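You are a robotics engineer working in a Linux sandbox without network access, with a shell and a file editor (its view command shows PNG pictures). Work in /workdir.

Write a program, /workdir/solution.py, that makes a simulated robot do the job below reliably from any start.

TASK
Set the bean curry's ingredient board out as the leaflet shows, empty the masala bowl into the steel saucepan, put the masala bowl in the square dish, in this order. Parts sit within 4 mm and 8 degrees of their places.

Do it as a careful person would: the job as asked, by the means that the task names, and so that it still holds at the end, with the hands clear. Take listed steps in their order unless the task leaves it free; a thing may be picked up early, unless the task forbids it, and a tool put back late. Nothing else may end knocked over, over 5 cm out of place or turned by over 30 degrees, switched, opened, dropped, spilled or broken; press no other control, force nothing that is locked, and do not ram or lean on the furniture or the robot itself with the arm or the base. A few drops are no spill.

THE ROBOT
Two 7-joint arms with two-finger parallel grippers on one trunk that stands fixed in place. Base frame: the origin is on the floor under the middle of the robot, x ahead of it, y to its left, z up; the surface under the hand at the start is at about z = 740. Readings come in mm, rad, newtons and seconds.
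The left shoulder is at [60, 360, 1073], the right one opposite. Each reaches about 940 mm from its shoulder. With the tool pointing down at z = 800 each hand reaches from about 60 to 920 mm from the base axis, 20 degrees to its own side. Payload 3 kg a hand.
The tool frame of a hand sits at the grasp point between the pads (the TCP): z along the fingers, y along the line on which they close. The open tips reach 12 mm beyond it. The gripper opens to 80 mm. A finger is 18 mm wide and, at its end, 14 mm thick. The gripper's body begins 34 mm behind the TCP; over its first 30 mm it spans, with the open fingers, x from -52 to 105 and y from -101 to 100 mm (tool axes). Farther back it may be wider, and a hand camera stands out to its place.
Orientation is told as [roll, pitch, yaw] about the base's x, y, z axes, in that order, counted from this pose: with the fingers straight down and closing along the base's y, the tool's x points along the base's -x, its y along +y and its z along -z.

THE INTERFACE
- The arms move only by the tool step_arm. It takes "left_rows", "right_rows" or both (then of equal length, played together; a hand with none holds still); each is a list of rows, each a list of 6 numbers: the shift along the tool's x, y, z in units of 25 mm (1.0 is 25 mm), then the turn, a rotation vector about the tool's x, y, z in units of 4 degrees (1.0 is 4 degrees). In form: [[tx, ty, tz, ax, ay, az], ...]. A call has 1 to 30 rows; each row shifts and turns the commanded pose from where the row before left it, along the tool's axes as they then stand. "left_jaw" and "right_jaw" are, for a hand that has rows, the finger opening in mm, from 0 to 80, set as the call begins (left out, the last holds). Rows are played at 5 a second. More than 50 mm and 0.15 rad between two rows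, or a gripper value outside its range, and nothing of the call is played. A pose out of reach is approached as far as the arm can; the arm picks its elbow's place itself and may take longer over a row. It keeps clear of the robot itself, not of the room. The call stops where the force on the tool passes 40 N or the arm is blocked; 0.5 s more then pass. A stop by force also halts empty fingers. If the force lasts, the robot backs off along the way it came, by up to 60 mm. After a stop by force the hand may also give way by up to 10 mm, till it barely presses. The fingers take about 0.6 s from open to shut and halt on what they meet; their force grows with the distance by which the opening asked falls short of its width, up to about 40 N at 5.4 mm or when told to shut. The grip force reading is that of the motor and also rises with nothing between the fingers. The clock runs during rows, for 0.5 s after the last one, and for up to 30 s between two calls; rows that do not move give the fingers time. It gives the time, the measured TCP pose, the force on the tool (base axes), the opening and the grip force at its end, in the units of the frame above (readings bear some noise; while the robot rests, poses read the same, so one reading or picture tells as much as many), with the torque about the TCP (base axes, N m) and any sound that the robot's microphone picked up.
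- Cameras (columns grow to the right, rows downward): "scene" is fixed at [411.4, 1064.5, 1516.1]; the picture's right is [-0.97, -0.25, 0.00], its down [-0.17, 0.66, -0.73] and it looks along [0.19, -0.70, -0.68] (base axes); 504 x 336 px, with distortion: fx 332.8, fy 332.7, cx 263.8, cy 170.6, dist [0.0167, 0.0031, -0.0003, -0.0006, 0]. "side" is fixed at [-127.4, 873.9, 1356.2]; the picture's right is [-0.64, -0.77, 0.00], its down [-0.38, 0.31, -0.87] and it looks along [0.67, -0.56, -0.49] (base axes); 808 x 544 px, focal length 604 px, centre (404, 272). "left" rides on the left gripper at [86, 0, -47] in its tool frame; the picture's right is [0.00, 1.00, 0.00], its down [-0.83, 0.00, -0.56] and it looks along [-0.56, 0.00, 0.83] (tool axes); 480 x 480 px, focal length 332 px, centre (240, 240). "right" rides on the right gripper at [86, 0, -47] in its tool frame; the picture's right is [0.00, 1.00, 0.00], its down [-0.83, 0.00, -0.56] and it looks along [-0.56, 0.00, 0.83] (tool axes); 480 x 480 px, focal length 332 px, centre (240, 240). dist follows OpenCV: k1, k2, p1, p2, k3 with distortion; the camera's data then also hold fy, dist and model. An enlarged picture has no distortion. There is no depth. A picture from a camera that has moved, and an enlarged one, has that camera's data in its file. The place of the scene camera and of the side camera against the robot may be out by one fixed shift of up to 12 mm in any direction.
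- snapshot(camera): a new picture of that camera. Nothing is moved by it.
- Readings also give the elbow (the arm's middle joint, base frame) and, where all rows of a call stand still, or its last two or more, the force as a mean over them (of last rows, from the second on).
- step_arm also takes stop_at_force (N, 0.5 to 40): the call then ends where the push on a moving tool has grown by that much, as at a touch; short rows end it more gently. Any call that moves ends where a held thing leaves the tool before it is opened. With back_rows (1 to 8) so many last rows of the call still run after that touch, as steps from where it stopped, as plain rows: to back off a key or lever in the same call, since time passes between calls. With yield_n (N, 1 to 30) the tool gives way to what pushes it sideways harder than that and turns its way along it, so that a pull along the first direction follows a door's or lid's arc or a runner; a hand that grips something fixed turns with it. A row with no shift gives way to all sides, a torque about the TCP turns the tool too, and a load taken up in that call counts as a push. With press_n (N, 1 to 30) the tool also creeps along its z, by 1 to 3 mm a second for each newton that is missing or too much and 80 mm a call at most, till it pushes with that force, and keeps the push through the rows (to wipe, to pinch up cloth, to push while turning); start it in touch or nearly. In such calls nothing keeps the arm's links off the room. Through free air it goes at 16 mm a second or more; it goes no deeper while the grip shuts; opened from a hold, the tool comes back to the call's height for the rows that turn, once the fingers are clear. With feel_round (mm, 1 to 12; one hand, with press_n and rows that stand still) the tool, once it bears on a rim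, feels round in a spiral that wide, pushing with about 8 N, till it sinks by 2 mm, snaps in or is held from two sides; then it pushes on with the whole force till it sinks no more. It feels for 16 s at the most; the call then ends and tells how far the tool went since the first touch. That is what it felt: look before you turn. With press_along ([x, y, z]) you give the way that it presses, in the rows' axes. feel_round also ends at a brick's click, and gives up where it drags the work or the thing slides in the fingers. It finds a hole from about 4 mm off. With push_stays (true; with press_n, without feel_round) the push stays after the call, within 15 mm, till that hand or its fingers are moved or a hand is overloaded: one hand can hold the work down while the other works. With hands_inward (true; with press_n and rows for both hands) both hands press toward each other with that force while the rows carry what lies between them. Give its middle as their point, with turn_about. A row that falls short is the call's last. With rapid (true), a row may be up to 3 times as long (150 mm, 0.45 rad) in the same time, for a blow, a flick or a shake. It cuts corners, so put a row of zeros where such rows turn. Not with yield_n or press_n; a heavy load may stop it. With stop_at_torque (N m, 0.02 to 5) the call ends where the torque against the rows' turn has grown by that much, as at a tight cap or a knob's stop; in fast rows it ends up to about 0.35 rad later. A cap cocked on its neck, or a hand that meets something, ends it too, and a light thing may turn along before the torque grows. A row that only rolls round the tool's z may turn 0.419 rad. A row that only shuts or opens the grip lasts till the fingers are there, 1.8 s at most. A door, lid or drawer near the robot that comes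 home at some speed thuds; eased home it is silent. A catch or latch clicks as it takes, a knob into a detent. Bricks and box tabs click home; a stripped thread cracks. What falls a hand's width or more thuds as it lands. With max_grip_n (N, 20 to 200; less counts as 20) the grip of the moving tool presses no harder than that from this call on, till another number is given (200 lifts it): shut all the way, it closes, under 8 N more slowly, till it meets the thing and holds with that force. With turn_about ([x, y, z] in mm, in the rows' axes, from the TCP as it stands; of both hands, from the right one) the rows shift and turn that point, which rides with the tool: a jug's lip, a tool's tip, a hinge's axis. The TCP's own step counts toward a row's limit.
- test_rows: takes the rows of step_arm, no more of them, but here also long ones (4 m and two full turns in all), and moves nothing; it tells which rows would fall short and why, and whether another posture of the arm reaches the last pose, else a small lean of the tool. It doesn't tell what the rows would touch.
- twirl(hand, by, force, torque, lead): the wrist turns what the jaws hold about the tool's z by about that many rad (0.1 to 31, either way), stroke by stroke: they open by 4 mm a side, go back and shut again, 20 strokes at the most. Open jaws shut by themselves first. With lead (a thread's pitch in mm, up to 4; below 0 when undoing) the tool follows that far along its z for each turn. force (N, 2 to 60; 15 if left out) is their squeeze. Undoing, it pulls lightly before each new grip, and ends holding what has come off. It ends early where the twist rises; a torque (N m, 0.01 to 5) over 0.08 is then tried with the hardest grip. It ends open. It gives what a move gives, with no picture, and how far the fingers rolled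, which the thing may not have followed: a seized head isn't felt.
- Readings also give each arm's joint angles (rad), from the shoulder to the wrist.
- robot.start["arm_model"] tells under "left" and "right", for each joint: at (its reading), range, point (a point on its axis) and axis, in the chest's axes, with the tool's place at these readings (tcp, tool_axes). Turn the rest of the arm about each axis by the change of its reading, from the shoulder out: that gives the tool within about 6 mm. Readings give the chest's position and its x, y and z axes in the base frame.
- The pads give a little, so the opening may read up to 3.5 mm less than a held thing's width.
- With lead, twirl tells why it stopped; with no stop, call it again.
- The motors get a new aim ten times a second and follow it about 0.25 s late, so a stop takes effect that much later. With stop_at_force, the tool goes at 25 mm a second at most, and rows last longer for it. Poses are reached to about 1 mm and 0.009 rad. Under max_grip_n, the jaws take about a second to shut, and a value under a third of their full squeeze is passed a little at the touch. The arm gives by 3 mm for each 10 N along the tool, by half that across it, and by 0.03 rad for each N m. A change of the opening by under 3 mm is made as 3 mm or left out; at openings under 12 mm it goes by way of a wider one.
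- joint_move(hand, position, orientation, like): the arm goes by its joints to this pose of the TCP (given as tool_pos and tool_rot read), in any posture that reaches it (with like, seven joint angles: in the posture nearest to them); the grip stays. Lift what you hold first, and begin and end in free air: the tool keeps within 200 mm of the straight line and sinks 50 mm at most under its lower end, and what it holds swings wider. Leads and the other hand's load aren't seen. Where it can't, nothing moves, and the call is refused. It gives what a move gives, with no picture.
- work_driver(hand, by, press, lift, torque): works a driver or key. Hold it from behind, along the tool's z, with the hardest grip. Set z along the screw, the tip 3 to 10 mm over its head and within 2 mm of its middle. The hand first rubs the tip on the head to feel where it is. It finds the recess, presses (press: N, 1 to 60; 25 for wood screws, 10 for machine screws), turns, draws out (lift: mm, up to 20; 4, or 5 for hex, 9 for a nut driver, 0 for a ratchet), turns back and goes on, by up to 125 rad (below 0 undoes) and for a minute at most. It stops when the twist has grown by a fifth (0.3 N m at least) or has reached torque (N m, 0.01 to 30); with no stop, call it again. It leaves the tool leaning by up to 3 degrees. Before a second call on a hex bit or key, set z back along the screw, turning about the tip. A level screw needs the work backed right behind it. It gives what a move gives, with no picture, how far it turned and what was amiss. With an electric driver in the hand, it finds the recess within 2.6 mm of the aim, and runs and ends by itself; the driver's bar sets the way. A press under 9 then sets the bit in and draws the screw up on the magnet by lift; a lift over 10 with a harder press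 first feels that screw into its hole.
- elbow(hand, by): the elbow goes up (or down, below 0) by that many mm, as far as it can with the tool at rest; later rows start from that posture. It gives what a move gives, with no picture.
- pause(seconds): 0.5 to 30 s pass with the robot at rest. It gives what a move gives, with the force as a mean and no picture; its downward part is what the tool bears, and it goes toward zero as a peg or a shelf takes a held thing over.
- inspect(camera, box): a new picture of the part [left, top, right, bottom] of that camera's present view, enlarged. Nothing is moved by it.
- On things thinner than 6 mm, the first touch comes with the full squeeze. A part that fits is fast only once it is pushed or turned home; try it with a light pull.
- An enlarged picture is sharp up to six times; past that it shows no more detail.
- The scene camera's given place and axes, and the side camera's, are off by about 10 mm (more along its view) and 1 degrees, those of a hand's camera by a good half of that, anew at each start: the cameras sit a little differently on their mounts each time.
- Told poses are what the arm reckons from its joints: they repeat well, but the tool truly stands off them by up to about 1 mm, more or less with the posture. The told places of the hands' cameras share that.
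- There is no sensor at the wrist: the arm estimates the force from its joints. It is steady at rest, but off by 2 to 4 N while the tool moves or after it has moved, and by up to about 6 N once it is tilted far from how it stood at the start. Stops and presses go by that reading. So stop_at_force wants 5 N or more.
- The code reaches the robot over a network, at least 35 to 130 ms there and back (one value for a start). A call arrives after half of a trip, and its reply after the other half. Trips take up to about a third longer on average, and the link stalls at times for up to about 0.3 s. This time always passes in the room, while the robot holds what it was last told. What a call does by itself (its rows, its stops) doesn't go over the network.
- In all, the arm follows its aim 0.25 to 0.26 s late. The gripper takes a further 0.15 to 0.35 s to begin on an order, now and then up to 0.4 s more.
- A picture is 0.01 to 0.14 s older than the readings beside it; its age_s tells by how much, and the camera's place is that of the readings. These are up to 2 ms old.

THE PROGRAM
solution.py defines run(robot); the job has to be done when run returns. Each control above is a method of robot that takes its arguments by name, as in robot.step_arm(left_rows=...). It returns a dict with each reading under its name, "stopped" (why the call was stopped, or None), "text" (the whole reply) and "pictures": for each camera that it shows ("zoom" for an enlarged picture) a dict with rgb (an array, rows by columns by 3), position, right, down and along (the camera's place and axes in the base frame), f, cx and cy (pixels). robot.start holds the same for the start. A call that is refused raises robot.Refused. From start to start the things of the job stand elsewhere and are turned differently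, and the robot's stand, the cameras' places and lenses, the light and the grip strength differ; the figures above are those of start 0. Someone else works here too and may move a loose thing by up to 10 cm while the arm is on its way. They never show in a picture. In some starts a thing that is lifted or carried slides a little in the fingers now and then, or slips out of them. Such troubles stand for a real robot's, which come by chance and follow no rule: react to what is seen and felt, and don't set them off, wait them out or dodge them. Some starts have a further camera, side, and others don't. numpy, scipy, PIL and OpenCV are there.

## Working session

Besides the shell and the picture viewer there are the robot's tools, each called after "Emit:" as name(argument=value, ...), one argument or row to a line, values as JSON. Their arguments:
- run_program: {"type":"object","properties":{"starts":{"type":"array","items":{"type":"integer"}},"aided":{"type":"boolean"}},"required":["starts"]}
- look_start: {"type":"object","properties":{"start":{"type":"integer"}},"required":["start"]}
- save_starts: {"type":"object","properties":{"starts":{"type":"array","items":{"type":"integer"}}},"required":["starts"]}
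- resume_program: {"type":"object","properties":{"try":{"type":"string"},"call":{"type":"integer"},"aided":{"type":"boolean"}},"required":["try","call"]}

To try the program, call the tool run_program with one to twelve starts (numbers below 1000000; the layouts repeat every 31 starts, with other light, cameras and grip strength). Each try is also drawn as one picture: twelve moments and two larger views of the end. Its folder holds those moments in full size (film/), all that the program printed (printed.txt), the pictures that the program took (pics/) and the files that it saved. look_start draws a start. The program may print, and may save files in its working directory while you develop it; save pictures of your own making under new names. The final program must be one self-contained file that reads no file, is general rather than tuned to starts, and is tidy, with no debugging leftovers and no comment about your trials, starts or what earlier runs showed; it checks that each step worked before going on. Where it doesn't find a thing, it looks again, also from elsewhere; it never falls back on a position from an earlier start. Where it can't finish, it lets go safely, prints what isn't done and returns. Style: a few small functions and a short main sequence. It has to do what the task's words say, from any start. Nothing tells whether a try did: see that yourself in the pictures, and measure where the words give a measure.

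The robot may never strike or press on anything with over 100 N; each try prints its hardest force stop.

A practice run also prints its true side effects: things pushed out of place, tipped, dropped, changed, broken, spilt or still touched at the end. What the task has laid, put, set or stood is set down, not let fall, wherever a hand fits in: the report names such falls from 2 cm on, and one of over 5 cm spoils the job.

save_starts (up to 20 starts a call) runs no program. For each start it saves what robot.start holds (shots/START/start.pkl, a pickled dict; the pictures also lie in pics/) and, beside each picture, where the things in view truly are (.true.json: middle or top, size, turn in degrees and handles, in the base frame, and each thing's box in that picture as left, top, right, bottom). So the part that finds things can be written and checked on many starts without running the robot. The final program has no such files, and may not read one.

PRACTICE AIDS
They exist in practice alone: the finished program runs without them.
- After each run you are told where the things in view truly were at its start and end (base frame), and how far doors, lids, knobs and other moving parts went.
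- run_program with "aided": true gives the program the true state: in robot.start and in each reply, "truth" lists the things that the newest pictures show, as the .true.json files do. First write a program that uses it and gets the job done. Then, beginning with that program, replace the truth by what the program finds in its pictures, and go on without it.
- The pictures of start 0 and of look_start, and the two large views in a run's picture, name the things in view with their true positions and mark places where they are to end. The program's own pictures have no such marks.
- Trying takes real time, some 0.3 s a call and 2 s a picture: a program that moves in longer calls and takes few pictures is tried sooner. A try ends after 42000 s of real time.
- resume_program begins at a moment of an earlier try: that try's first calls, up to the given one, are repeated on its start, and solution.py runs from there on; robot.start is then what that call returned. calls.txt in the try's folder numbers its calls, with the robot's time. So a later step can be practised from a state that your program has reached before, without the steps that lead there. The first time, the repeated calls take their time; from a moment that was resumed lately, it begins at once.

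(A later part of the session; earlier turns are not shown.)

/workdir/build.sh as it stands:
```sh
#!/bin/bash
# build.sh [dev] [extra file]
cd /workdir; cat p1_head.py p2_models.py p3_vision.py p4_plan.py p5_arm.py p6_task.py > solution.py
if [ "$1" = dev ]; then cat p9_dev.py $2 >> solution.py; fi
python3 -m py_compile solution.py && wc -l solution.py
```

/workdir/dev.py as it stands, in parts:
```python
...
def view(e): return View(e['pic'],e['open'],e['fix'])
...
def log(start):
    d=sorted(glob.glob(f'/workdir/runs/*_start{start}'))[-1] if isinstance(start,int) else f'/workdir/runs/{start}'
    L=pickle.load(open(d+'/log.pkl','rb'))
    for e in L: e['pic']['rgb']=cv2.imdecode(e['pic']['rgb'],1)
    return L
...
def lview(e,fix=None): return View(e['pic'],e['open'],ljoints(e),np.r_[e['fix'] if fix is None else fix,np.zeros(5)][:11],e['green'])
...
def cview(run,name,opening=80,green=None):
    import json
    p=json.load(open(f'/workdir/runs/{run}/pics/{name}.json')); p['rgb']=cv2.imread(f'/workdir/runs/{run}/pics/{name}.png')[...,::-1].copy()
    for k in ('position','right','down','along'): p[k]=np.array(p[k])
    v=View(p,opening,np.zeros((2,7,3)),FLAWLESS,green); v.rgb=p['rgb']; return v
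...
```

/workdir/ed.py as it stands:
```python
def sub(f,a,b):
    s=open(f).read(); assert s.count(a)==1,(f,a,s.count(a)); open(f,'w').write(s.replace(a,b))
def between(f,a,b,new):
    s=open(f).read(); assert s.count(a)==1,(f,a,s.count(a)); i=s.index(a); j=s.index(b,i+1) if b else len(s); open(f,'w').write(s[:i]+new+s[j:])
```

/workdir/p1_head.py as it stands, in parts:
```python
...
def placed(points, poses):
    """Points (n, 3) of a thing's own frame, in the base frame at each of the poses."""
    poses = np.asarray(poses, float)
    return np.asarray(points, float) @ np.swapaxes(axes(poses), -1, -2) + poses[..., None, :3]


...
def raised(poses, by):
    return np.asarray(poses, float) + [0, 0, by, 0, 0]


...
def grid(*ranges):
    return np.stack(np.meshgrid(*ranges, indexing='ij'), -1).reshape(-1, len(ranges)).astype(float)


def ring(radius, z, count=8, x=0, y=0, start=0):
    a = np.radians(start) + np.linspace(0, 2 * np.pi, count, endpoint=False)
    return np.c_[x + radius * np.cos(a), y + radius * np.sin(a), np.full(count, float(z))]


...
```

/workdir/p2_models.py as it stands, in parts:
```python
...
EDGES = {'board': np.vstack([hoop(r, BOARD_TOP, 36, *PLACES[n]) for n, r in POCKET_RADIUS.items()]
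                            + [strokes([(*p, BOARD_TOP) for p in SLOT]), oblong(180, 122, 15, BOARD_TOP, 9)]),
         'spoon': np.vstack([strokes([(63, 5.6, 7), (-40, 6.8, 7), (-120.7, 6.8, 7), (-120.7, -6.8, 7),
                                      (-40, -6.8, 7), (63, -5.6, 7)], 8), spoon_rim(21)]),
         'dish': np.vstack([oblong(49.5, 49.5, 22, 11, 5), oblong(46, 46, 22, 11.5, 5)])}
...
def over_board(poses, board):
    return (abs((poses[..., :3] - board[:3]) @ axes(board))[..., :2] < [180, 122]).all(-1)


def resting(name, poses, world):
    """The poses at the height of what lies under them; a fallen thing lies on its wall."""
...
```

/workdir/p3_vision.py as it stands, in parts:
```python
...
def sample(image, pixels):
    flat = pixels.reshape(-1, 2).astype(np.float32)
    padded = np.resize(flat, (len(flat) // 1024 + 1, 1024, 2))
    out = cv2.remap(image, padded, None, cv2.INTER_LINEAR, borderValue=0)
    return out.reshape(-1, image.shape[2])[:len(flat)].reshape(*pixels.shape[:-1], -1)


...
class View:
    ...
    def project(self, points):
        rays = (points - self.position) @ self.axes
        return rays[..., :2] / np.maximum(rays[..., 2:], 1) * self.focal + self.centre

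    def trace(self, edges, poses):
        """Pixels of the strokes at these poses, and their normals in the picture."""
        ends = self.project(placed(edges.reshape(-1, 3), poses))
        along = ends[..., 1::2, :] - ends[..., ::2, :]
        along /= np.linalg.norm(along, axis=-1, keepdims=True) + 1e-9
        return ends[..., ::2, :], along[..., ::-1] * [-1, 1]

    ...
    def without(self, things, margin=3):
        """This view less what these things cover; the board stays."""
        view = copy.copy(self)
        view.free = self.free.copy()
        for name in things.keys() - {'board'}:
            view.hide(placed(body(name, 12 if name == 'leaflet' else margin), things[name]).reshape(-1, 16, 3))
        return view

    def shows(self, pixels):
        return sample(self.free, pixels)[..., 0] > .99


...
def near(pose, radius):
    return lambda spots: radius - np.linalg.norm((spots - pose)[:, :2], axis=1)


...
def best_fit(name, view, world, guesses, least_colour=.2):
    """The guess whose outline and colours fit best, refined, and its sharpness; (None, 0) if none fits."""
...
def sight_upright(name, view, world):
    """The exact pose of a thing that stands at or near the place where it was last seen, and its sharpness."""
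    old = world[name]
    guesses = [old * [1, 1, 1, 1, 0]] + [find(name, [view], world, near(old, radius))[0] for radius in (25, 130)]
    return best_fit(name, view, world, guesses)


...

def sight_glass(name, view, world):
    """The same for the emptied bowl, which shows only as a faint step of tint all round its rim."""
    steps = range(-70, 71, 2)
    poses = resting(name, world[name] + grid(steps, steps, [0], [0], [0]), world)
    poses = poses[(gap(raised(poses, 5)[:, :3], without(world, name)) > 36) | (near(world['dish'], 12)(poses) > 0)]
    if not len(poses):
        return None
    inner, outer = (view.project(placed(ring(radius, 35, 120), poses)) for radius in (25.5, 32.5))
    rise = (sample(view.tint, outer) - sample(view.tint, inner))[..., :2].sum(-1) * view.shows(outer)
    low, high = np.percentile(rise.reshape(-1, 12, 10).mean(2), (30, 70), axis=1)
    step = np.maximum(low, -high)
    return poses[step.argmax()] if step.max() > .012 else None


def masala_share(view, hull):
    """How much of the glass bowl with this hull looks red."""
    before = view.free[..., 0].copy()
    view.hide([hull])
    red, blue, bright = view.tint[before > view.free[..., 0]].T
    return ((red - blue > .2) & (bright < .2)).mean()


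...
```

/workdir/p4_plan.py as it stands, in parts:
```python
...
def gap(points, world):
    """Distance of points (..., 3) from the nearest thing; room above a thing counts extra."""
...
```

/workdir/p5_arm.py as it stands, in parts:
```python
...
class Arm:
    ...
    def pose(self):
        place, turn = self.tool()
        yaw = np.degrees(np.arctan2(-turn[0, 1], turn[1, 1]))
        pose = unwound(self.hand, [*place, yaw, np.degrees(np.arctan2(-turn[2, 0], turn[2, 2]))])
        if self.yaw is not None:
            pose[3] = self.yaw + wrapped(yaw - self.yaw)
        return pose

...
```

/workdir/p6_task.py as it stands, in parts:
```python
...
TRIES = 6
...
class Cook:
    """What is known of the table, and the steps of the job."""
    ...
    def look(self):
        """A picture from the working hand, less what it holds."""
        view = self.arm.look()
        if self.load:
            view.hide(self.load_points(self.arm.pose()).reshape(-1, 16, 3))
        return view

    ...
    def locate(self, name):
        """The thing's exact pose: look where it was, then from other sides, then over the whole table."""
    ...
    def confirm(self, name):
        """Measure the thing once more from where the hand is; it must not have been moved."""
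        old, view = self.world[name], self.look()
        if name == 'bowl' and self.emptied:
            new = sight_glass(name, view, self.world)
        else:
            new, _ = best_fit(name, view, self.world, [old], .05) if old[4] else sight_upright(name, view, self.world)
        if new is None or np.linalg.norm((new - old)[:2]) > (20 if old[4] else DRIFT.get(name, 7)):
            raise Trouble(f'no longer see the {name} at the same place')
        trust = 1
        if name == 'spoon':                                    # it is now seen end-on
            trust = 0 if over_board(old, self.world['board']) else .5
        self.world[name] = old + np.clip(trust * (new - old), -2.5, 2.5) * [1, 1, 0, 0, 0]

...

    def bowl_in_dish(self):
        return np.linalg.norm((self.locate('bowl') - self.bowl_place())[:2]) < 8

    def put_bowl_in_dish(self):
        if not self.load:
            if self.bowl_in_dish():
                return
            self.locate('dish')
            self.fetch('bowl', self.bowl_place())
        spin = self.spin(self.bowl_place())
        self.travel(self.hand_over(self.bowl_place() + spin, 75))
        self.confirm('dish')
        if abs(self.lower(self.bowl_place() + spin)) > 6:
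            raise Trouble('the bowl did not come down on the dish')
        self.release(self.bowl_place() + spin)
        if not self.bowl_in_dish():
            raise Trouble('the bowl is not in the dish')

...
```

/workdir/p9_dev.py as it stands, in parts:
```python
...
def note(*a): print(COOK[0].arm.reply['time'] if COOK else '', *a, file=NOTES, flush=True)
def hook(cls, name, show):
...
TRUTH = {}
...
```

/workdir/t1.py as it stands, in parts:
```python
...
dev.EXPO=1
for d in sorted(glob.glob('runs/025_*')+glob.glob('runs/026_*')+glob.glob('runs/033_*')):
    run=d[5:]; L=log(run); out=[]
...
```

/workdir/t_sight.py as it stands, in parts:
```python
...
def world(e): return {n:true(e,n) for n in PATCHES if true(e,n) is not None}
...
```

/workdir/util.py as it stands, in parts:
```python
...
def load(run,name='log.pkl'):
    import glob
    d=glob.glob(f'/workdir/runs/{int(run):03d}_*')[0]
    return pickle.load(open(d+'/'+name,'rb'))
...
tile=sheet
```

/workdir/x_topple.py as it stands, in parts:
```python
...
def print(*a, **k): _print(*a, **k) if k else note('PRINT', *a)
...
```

View /workdir/v/a.png

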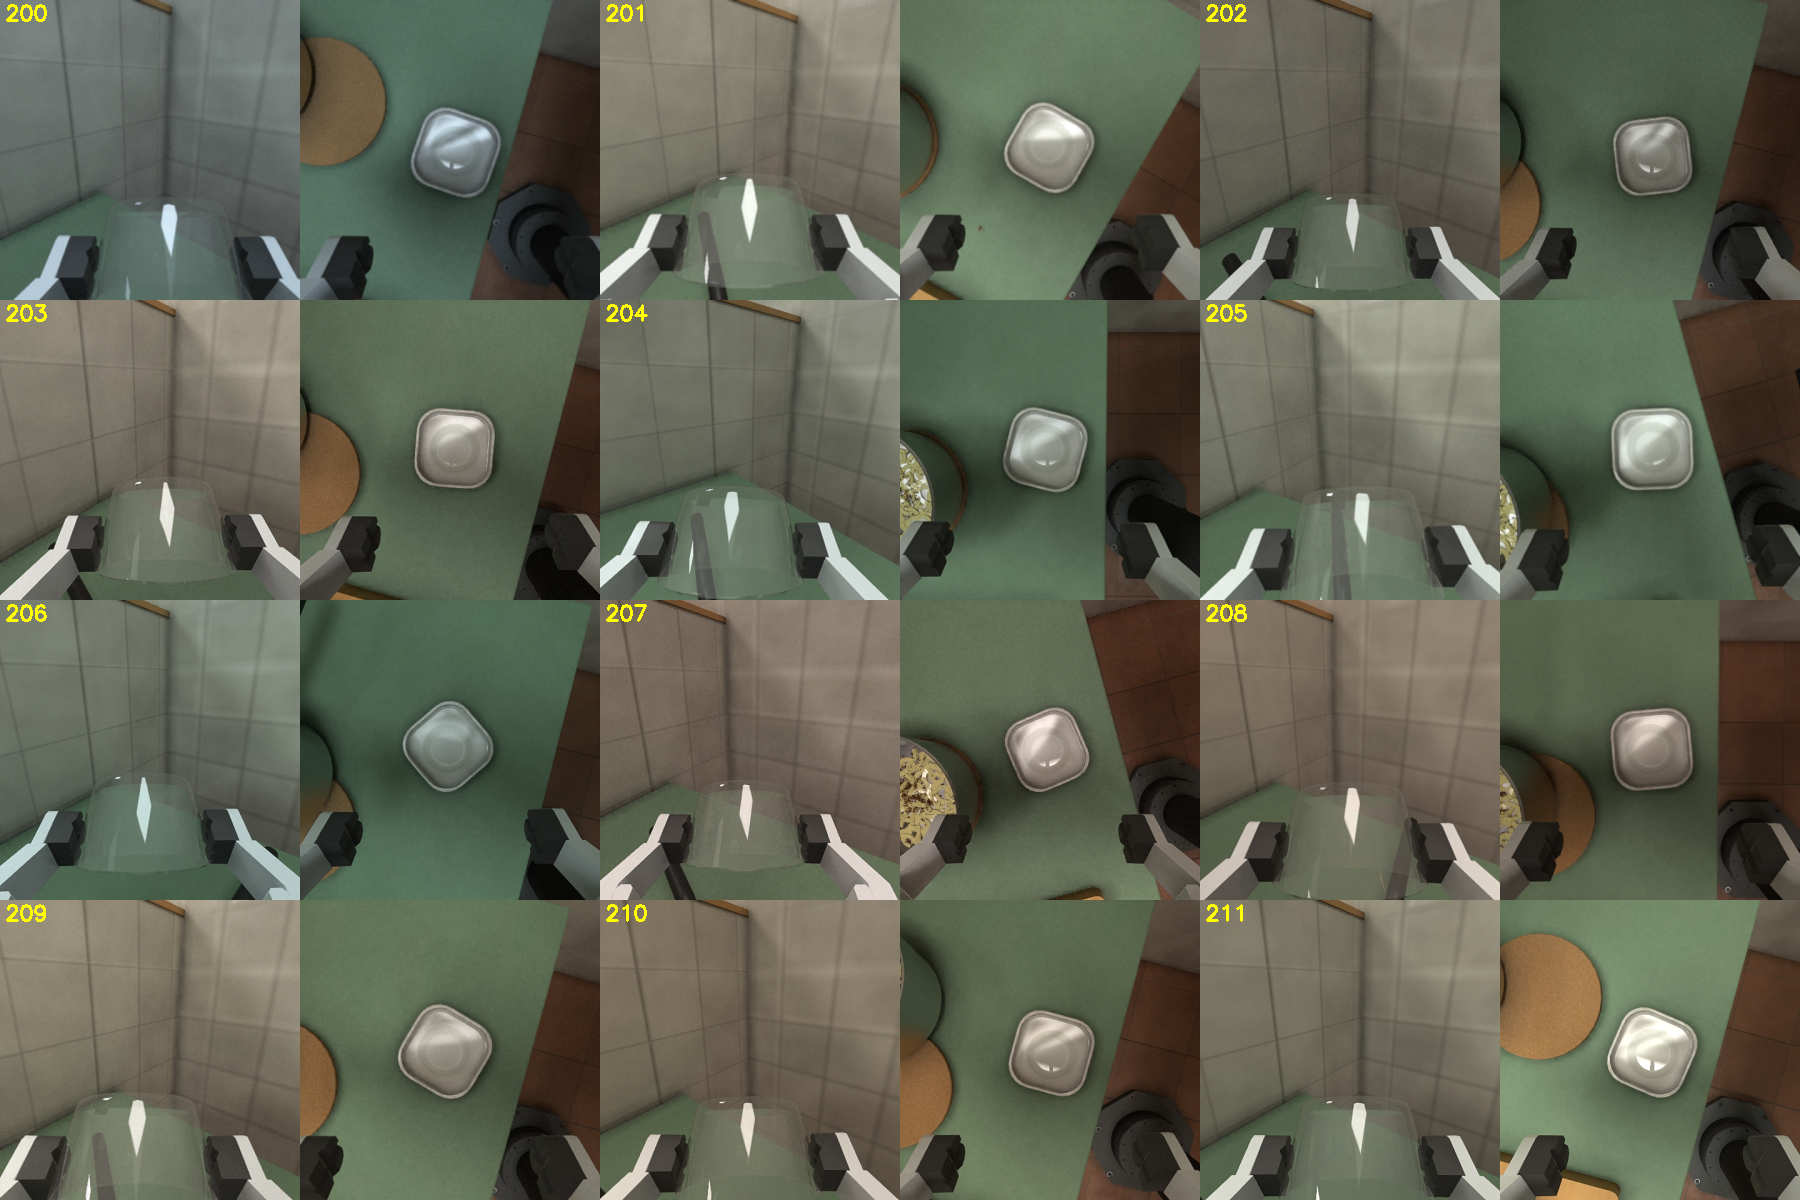

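```bash
cd /workdir && cat runs/035_start201/pics/453_right.json | head -c 600; echo; sed -n 12,60p dev.py; python3 - <<'E'
import glob,cv2,numpy as np
ims=[]
for d in sorted(glob.glob('runs/035_*'))[:8]:
    f=sorted(glob.glob(d+'/pics/*.png'))
    a=cv2.imread(f[-1])[150:330,150:330]; a=cv2.resize(a,(400,400),interpolation=cv2.INTER_CUBIC).astype(float); m=np.median(a[150:250,150:250]); a=np.clip((a-m)*3+128,0,255).astype(np.uint8)
    cv2.putText(a,d[-3:],(5,20),0,.7,(0,255,255),2); ims.append(a)
cv2.imwrite('v/a.png',np.vstack([np.hstack(ims[i:i+4]) for i in range(0,8,4)]))
E
```

```text
{"position": [559.8, -351.8, 1012.6], "right": [-0.8683, -0.496, 0.0046], "down": [-0.496, 0.8683, 0.0085], "along": [-0.0082, 0.0051, -1.0], "f": 332.5, "cx": 240.0, "cy": 240.0, "age_s": 0.086}
    return p
def entries(n,*tags):
    for e in data(OLD.get(n,n),*tags):
        p=true(e,n); t=e['tag'].split()[0]
        if p is None or (e['tilt'][OLD.get(n,n)] or 0)>(10 if n=='pan' else 4): continue
        if t in('at','shut','lift','hover') and np.linalg.norm(np.array(e['r'][e['cam']+'_tool_pos'])-p[:3])>125: continue
        if t in('shut','lift','hover') and e['r'][e['cam']+'_grip_force']<5: continue
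        if t in ('look','pre','after') and not (abs(proj(e['pic'],p[:3])-240)<170).all(): continue
        yield e
import glob
def log(start):
    d=sorted(glob.glob(f'/workdir/runs/*_start{start}'))[-1] if isinstance(start,int) else f'/workdir/runs/{start}'
    L=pickle.load(open(d+'/log.pkl','rb'))
    for e in L: e['pic']['rgb']=cv2.imdecode(e['pic']['rgb'],1)
    return L
START0=pickle.load(open('/workdir/shots/0/start.pkl','rb'))
def ljoints(e):
    a=Arm(type('R',(),dict(start=START0)),e['hand']); a.reply={e['hand']+'_joint angles':e['q']}; return a.joints()
def lview(e,fix=None): return View(e['pic'],e['open'],ljoints(e),np.r_[e['fix'] if fix is None else fix,np.zeros(5)][:11],e['green'])
def draw(e,items=(),k=1,fix=None):
    v=lview(e,fix); im=cv2.resize(e['pic']['rgb'],None,fx=k,fy=k,interpolation=cv2.INTER_CUBIC)
    for n,p,c in items:
        E=EDGES['board'] if n=='board' else outline(n,np.array(p,float),v)
        for u in (v.trace(E,np.array(p,float))[0] if len(E) else ()): cv2.circle(im,tuple(np.int32((u+.5)*k)),1,c,-1)
    return im
def survey_views(L):
    fix={e['hand']:e['fix'] for e in L}
    return [lview(e,fix[e['hand']]) for e in L[:8]]
def cview(run,name,opening=80,green=None):
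    import json
    p=json.load(open(f'/workdir/runs/{run}/pics/{name}.json')); p['rgb']=cv2.imread(f'/workdir/runs/{run}/pics/{name}.png')[...,::-1].copy()
    for k in ('position','right','down','along'): p[k]=np.array(p[k])
    v=View(p,opening,np.zeros((2,7,3)),FLAWLESS,green); v.rgb=p['rgb']; return v
def vdraw(v,items,k=2,crop=None):
    im=cv2.resize(v.rgb,None,fx=k,fy=k,interpolation=cv2.INTER_CUBIC)
    for n,p,c in items:
        if p is None: continue
        E=outline(n,np.array(p,float),v)
        for u in (v.trace(E,np.array(p,float))[0] if len(E) else ()): cv2.circle(im,tuple(np.int32((u+.5)*k)),1,c,-1)
    if crop is not None:
        c=v.project(np.array(crop,float))*k; im=cv2.getRectSubPix(im,(160*k,160*k),tuple(map(float,c)))
    return im
```

View /workdir/v/a.png

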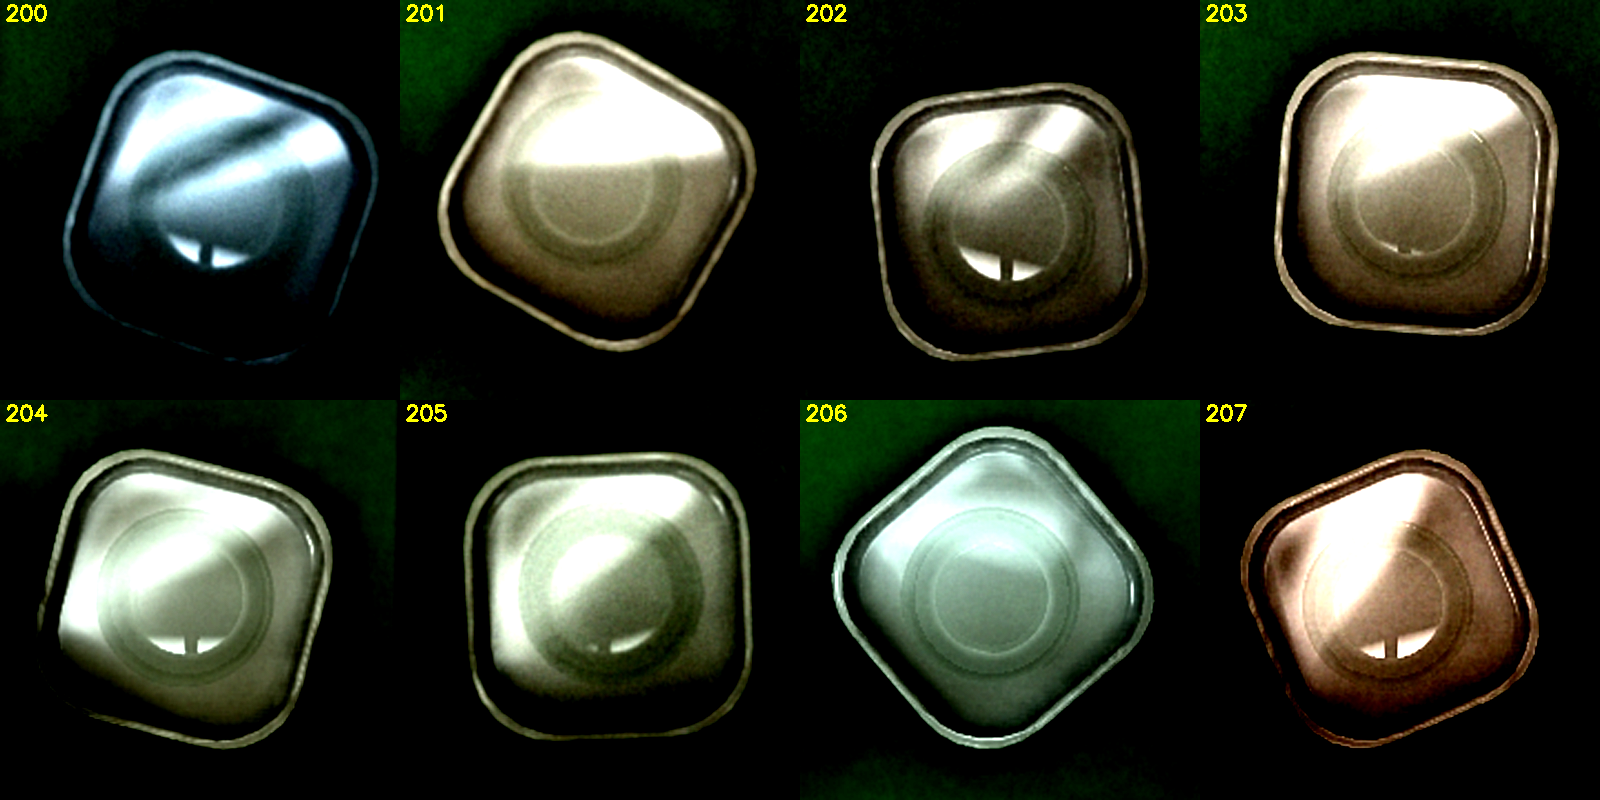

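```bash
cd /workdir && cat > t_glass.py <<'E'
from dev import *
import re,io,contextlib
with contextlib.redirect_stdout(io.StringIO()): import chk
C=[]
for s,v in chk.D.items():
    f=sorted(glob.glob(f'runs/035_start{s}/pics/*.png')); run=f'035_start{s}'
    g=cview(run,f[-6].split('/')[-1][:-4]).green
    w=cview(run,f[-1].split('/')[-1][:-4],80,g)
    W={'board':np.r_[v[0][:2],740,v[0][2],0.],'dish':np.r_[v[11],740,0,0.]}
    W['dish']=sight_upright('dish',w,W)[0]; W['bowl']=raised(W['dish']*[1,1,1,0,0],4)
    C.append((s,w,W,np.subtract(v[10][:2],v[11])))
for d in sorted(glob.glob('runs/026_*')+glob.glob('runs/029_*')+glob.glob('runs/028_*')+glob.glob('runs/030_*')):
    L=log(d[5:]); e=L[-1]
    if 'bowl' not in e['truth'] or np.linalg.norm((e['truth']['bowl']-e['truth']['dish'])[:2])>9 or e['tag']!='look_at': continue
    w=lview(e); W={k:np.r_[p,0][:5] for k,p in e['world'].items() if k in('board','dish','bowl')}; W['dish']=sight_upright('dish',w,without(W,'bowl'))[0]
    C.append((int(d[-3:]),w,W,(e['truth']['bowl']-e['truth']['dish'])[:2]))
pickle.dump(C,open('glass_cases.pkl','wb'))
print(len(C))
E
python3 t_glass.py; cat > t_glass2.py <<'E'
from dev import *
C=pickle.load(open('glass_cases.pkl','rb'))
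def rise(view,poses,r,w):
    inner,outer=(view.project(placed(ring(r+s*w,35,120),poses)) for s in(-1,1))
    return ((sample(view.tint,outer)-sample(view.tint,inner))[...,:2].sum(-1)*view.shows(outer)).reshape(-1,12,10).mean(2)
def pct(x): lo,hi=np.percentile(x,(30,70),axis=1); return np.maximum(lo,-hi)
def mean(x): return abs(np.clip(x,-.04,.04).mean(1))
P=[sight_glass('bowl',v,W) for s,v,W,T in C]
def rep(n,Q):
    e=np.array([(p-W['dish'])[:2]-T for p,(s,v,W,T) in zip(Q,C)]); d=np.linalg.norm(e,axis=1); print(n,'mean',e.mean(0),'rms',np.sqrt((d**2).mean()).round(2),'max',d.max().round(2),C[d.argmax()][0])
rep('coarse',P)
st=np.arange(-4,4.1,.4)
for r in (28,28.5,29,29.5):
  for w in (1,1.5,2):
    for f in (pct,mean):
        Q=[]
        for p,(s,v,W,T) in zip(P,C):
            g=p+grid(st,st,[0],[0],[0]); Q.append(g[f(rise(v,g,r,w)).argmax()])
        rep((r,w,f.__name__),Q)
E
python3 t_glass2.py
```

```text
27
coarse mean [0.28 0.07] rms 1.81 max 3.61 205
(28, 1, 'pct') mean [ 0.47 -0.39] rms 1.75 max 2.79 207
(28, 1, 'mean') mean [ 0.25 -0.25] rms 1.85 max 4.25 211
(28, 1.5, 'pct') mean [ 0.33 -0.05] rms 1.61 max 2.79 207
(28, 1.5, 'mean') mean [ 0.23 -0.18] rms 1.65 max 3.41 200
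(28, 2, 'pct') mean [ 0.29 -0.1 ] rms 1.57 max 2.95 207
(28, 2, 'mean') mean [ 0.16 -0.05] rms 1.43 max 2.95 207
(28.5, 1, 'pct') mean [ 0.31 -0.24] rms 1.79 max 3.81 207
(28.5, 1, 'mean') mean [ 0.29 -0.18] rms 1.76 max 3.97 207
(28.5, 1.5, 'pct') mean [ 0.22 -0.19] rms 1.7 max 3.41 207
(28.5, 1.5, 'mean') mean [ 0.28 -0.18] rms 1.59 max 3.41 207
(28.5, 2, 'pct') mean [ 0.28 -0.28] rms 1.65 max 3.49 202
(28.5, 2, 'mean') mean [ 0.23 -0.13] rms 1.55 max 3.12 211
(29, 1, 'pct') mean [ 0.23 -0.13] rms 1.7 max 4.2 207
(29, 1, 'mean') mean [ 0.29 -0.16] rms 1.5 max 3.56 202
(29, 1.5, 'pct') mean [ 0.25 -0.21] rms 1.64 max 3.41 207
(29, 1.5, 'mean') mean [ 0.25 -0.05] rms 1.76 max 4.71 207
(29, 2, 'pct') mean [ 0.25 -0.21] rms 1.82 max 3.61 202
(29, 2, 'mean') mean [ 0.23 -0.13] rms 1.71 max 4.71 207
(29.5, 1, 'pct') mean [ 0.04 -0.16] rms 1.82 max 4.29 202
(29.5, 1, 'mean') mean [0.22 0.01] rms 1.87 max 6.07 207
(29.5, 1.5, 'pct') mean [ 0.23 -0.21] rms 1.91 max 3.98 202
(29.5, 1.5, 'mean') mean [0.26 0.1 ] rms 1.97 max 5.69 207
(29.5, 2, 'pct') mean [ 0.32 -0.21] rms 1.9 max 3.61 202
(29.5, 2, 'mean') mean [ 0.2  -0.05] rms 1.88 max 5.19 207
```

```bash
cd /workdir && cat > t_glass3.py <<'E'
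from dev import *
C=pickle.load(open('glass_cases.pkl','rb'))
st=np.arange(-5,5.1,.4)
def S(view,poses,r,z): return sample(view.tint,view.project(placed(ring(r,z,120),poses)))
def rim(view,poses,r=28,w=2): return abs(np.clip((S(view,poses,r+w,35)-S(view,poses,r-w,35))[...,:2].sum(-1).reshape(-1,12,10).mean(2),-.04,.04).mean(1))
def foot(view,poses,r,w=1.5): return np.clip((S(view,poses,r,4)-S(view,poses,r+w,4))[...,2],-.03,.03).mean(1)
P=[sight_glass('bowl',v,W) for s,v,W,T in C]
def fit(f):
    Q=[]
    for p,(s,v,W,T) in zip(P,C):
        g=p+grid(st,st,[0],[0],[0]); Q.append(g[f(v,g).argmax()])
    return Q
def rep(n,Q):
    e=np.array([(p-W['dish'])[:2]-T for p,(s,v,W,T) in zip(Q,C)]); d=np.linalg.norm(e,axis=1); print(n,'mean',e.mean(0),'rms',np.sqrt((d**2).mean()).round(2),'max',d.max().round(2),C[d.argmax()][0]); return e
e0=rep('rim',fit(rim))
for r in (19,20,21,22): e=rep(('foot',r),fit(lambda v,g:foot(v,g,r)))
Q=fit(lambda v,g:foot(v,g,21)); e1=rep('f',Q)
ims=[]
for (s,v,W,T),a,b,q in zip(C,e0,e1,Q):
    print(s,T,a,b)
    if not hasattr(v,'rgb'): continue
    im=cv2.resize(v.rgb,None,fx=3,fy=3,interpolation=cv2.INTER_CUBIC)
    for u in np.vstack([v.trace(EDGES['dish'],W['dish'])[0],v.project(placed(ring(21,4,20),q)),v.project(placed(ring(29,35,20),q))]): cv2.circle(im,tuple(np.int32((u+.5)*3)),1,(255,0,255),-1)
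    ims.append(cv2.getRectSubPix(im,(480,480),tuple(map(float,v.project(q[:3])*3))))
tile([ims[i] for i in (0,1,2,5,7,11)],3,'a')
E
python3 t_glass3.py
```

```text
rim mean [ 0.19 -0.05] rms 1.48 max 3.05 207
('foot', 19) mean [1.33 0.38] rms 3.89 max 7.81 206
('foot', 20) mean [-0.78  0.41] rms 2.35 max 5.73 209
('foot', 21) mean [-0.38  0.54] rms 1.55 max 3.69 207
('foot', 22) mean [-0.65  1.07] rms 1.97 max 5.66 207
f mean [-0.38  0.54] rms 1.55 max 3.69 207
200 [ 1 -1] [ 1.6 -2. ] [-2.8  1.2]
201 [ 4 -1] [-0.6 -0.8] [-1.  0.]
202 [0 1] [1.4 2. ] [0.6 2.8]
203 [1 1] [-0.8  0. ] [-1.2  0.4]
204 [-1  0] [ 0. -1.] [-1.2 -0.2]
205 [ 0 -1] [1.4 1.6] [1.4 2. ]
206 [0 3] [-0.2  0. ] [-0.2 -0.4]
207 [1 1] [1.2 2.8] [0.8 3.6]
208 [1 1] [ 0.4 -0.4] [0. 0.]
209 [1 1] [1.2 0.4] [1.6 1.2]
210 [0 3] [-0.2 -1.2] [-0.6 -0.8]
211 [-2  2] [ 2.2 -1.8] [ 1.  -1.4]
148 [0. 0.] [ 0.23 -0.12] [-0.17  0.28]
149 [0. 1.] [ 0.23 -1.2 ] [-0.97  0.  ]
150 [ 2. -1.] [-1.39 -0.15] [-0.99  0.25]
151 [ 2. -1.] [-0.12  2.38] [-0.92  1.58]
152 [0. 1.] [ 0.6  -0.57] [-0.2   1.03]
153 [0. 1.] [-0.54 -0.55] [-0.94  0.25]
154 [0. 2.] [-0.53 -0.45] [-0.13 -0.45]
156 [1. 2.] [-0.59 -0.26] [-1.39  0.14]
157 [0. 0.] [-0.15 -0.7 ] [-0.15  0.1 ]
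158 [1. 0.] [ 0.07 -0.62] [-0.73  0.18]
160 [0. 3.] [ 0.62 -0.94] [ 0.22 -0.54]
155 [0. 1.] [-1.07 -0.33] [-1.07  0.87]
165 [ 2. -4.] [-0.69  1.  ] [-0.69  1.4 ]
167 [ 1. -2.] [0.73 0.32] [-0.07  0.32]
168 [1. 0.] [0.26 1.16] [-0.54  0.76]
```

View /workdir/v/a.png

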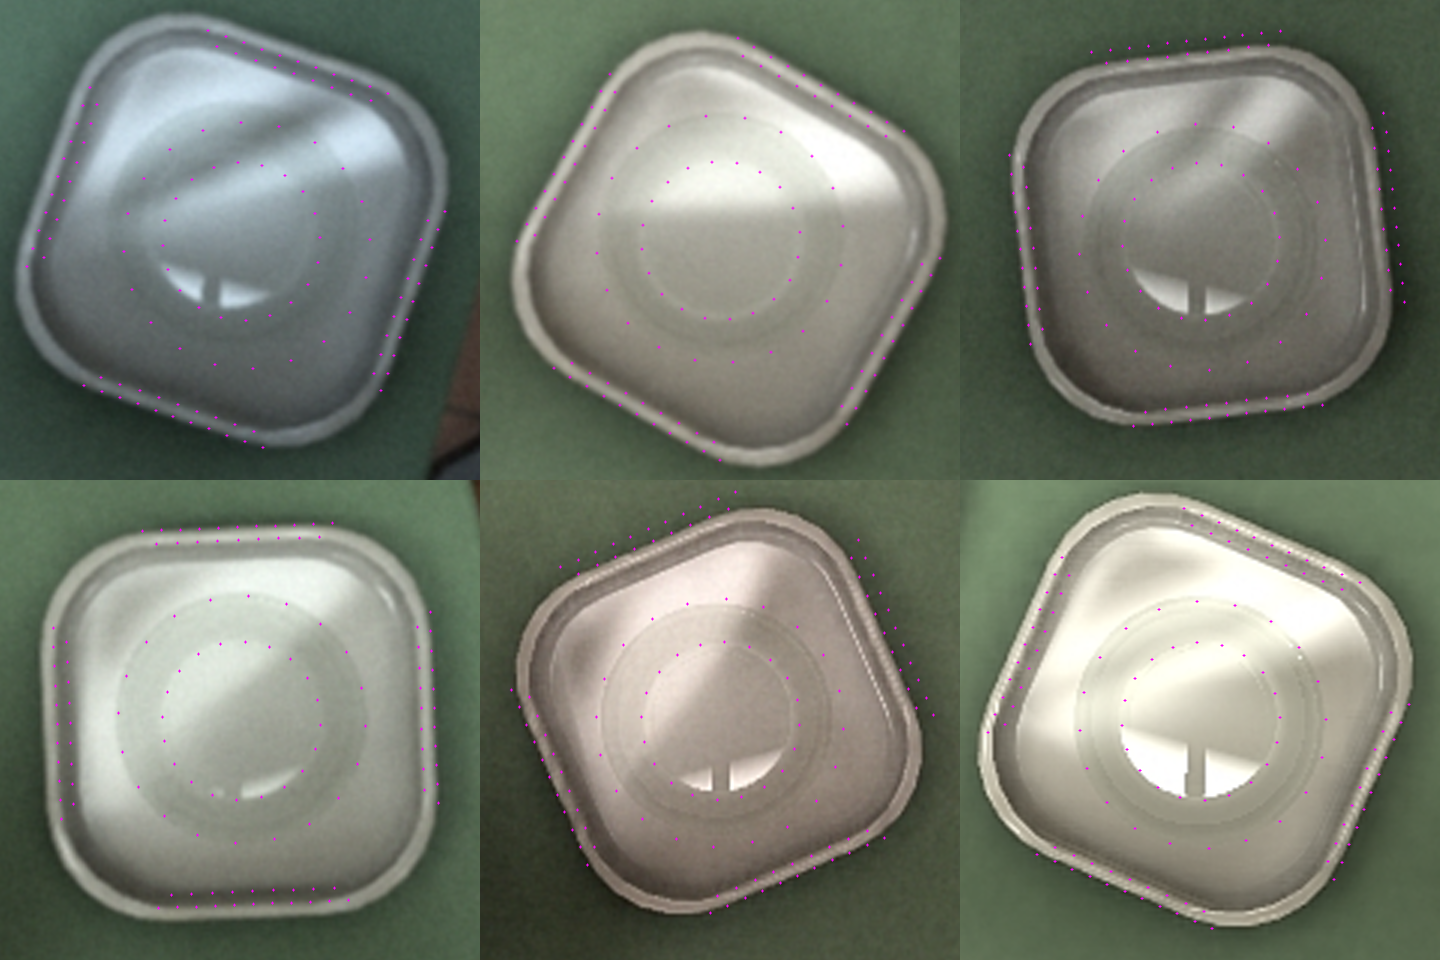

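```bash
cd /workdir && python3 - <<'E'
from ed import *
between('p3_vision.py','def sight_glass(','def masala_share','''def rim_steps(view, poses, width):
    """By how much the tint changes across the bowl's rim, in twelve sectors, at each pose."""
    inner, outer = (view.project(placed(ring(28.5 + side * width, 35, 120), poses)) for side in (-1, 1))
    rise = (sample(view.tint, outer) - sample(view.tint, inner))[..., :2].sum(-1) * view.shows(outer)
    return rise.reshape(-1, 12, 10).mean(2)


def sight_glass(name, view, world):
    """The same for the emptied bowl, which shows only as a faint step of tint all round its rim."""
    steps = range(-70, 71, 2)
    poses = resting(name, world[name] + grid(steps, steps, [0], [0], [0]), world)
    poses = poses[(gap(raised(poses, 5)[:, :3], without(world, name)) > 36) | (near(world['dish'], 12)(poses) > 0)]
    low, high = np.percentile(rim_steps(view, poses, 3.5), (30, 70), axis=1) if len(poses) else (0, 0)
    step, fine = np.maximum(low, -high), np.arange(-3, 3.1, .4)
    if step.max() < .012:
        return None
    poses = poses[step.argmax()] + grid(fine, fine, [0], [0], [0])
    return poses[abs(np.clip(rim_steps(view, poses, 2), -.04, .04).mean(1)).argmax()]


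''')
sub('p6_task.py','''        trust = 1
        if name == 'spoon':                                    # it is now seen end-on
            trust = 0 if over_board(old, self.world['board']) else .5
''','''        trust = .5 if name in ('spoon', 'bowl', 'dish') else 1     # these are now seen at a flat angle
        trust *= not (name == 'spoon' and over_board(old, self.world['board']))
''')
between('p6_task.py','    def bowl_in_dish(self):','    def put_bowl_in_dish','''    def bowl_in_dish(self):
        """Whether the bowl stands in the middle of the dish, as one view of both shows them."""
        bowl = self.locate('bowl')
        dish, _ = best_fit('dish', self.arm.look(), without(self.world, 'bowl'), [self.world['dish']], 0)
        off = np.linalg.norm((bowl - (self.world['dish'] if dish is None else dish))[:2])
        return off < (3.2 if len(self.failed) < TRIES / 2 else 8)

''')
E
cat > x_bowl.py <<'E'

# ---- practice only: bowl steps alone, at times with a bad first placement
_print = print
def print(*a, **k): _print(*a, **k) if k else (note('PRINT', *a), _print(*a))
_pe = Cook.persist
def pe(self, step, *a):
    if step.__name__ in ('set_out', 'clear_the_way'): return True
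    return _pe(self, step, *a)
Cook.persist = pe
_po = Cook.pour
def po(self):
    _po(self)
    if int(self.world['board'][0] * 1000) % 2: self.hold = self.hold + [5, 1, 0, 0, 0]; note('OFFSET')
Cook.pour = po
hook(Cook, 'bowl_in_dish', lambda a, k, r: (r, (TRUTH['bowl'] - TRUTH['dish'])[:2] if TRUTH else ''))
hook(None, 'best_fit', lambda a, k, r: (r[0], r[1], None if r[0] is None else (COOK[0].world['bowl'] - r[0])[:2]) if a[0] == 'dish' and a[-1] == 0 else None)
E
cat > t_glass4.py <<'E'
from dev import *
C=pickle.load(open('glass_cases.pkl','rb'))
for s,v,W,T in C[12:]:
    p=sight_glass('bowl',v,W); d=best_fit('dish',v,without(W,'bowl'),[W['dish']],0); print(s,T,(p-d[0])[:2],round(d[1],2))
E
python3 t_glass4.py; ./build.sh dev x_bowl.py
```

```text
148 [0. 0.] [ 0.29 -0.17] 1.85
149 [0. 1.] [ 0.23 -0.16] 2.03
150 [ 2. -1.] [ 1.   -1.05] 1.92
151 [ 2. -1.] [1.43 0.54] 1.85
152 [0. 1.] [0.55 0.85] 1.97
153 [0. 1.] [-0.87  0.34] 2.01
154 [0. 2.] [-0.59  1.13] 2.02
156 [1. 2.] [0.45 2.12] 1.92
157 [0. 0.] [-0.55 -0.7 ] 2.09
158 [1. 0.] [ 1.09 -0.66] 1.94
160 [0. 3.] [0.62 2.08] 1.96
155 [0. 1.] [-0.32  1.44] 1.99
165 [ 2. -4.] [ 1.3  -3.38] 2.03
167 [ 1. -2.] [ 1.75 -1.75] 1.97
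168 [1. 0.] [1.69 0.38] 1.97
1500 solution.py
```

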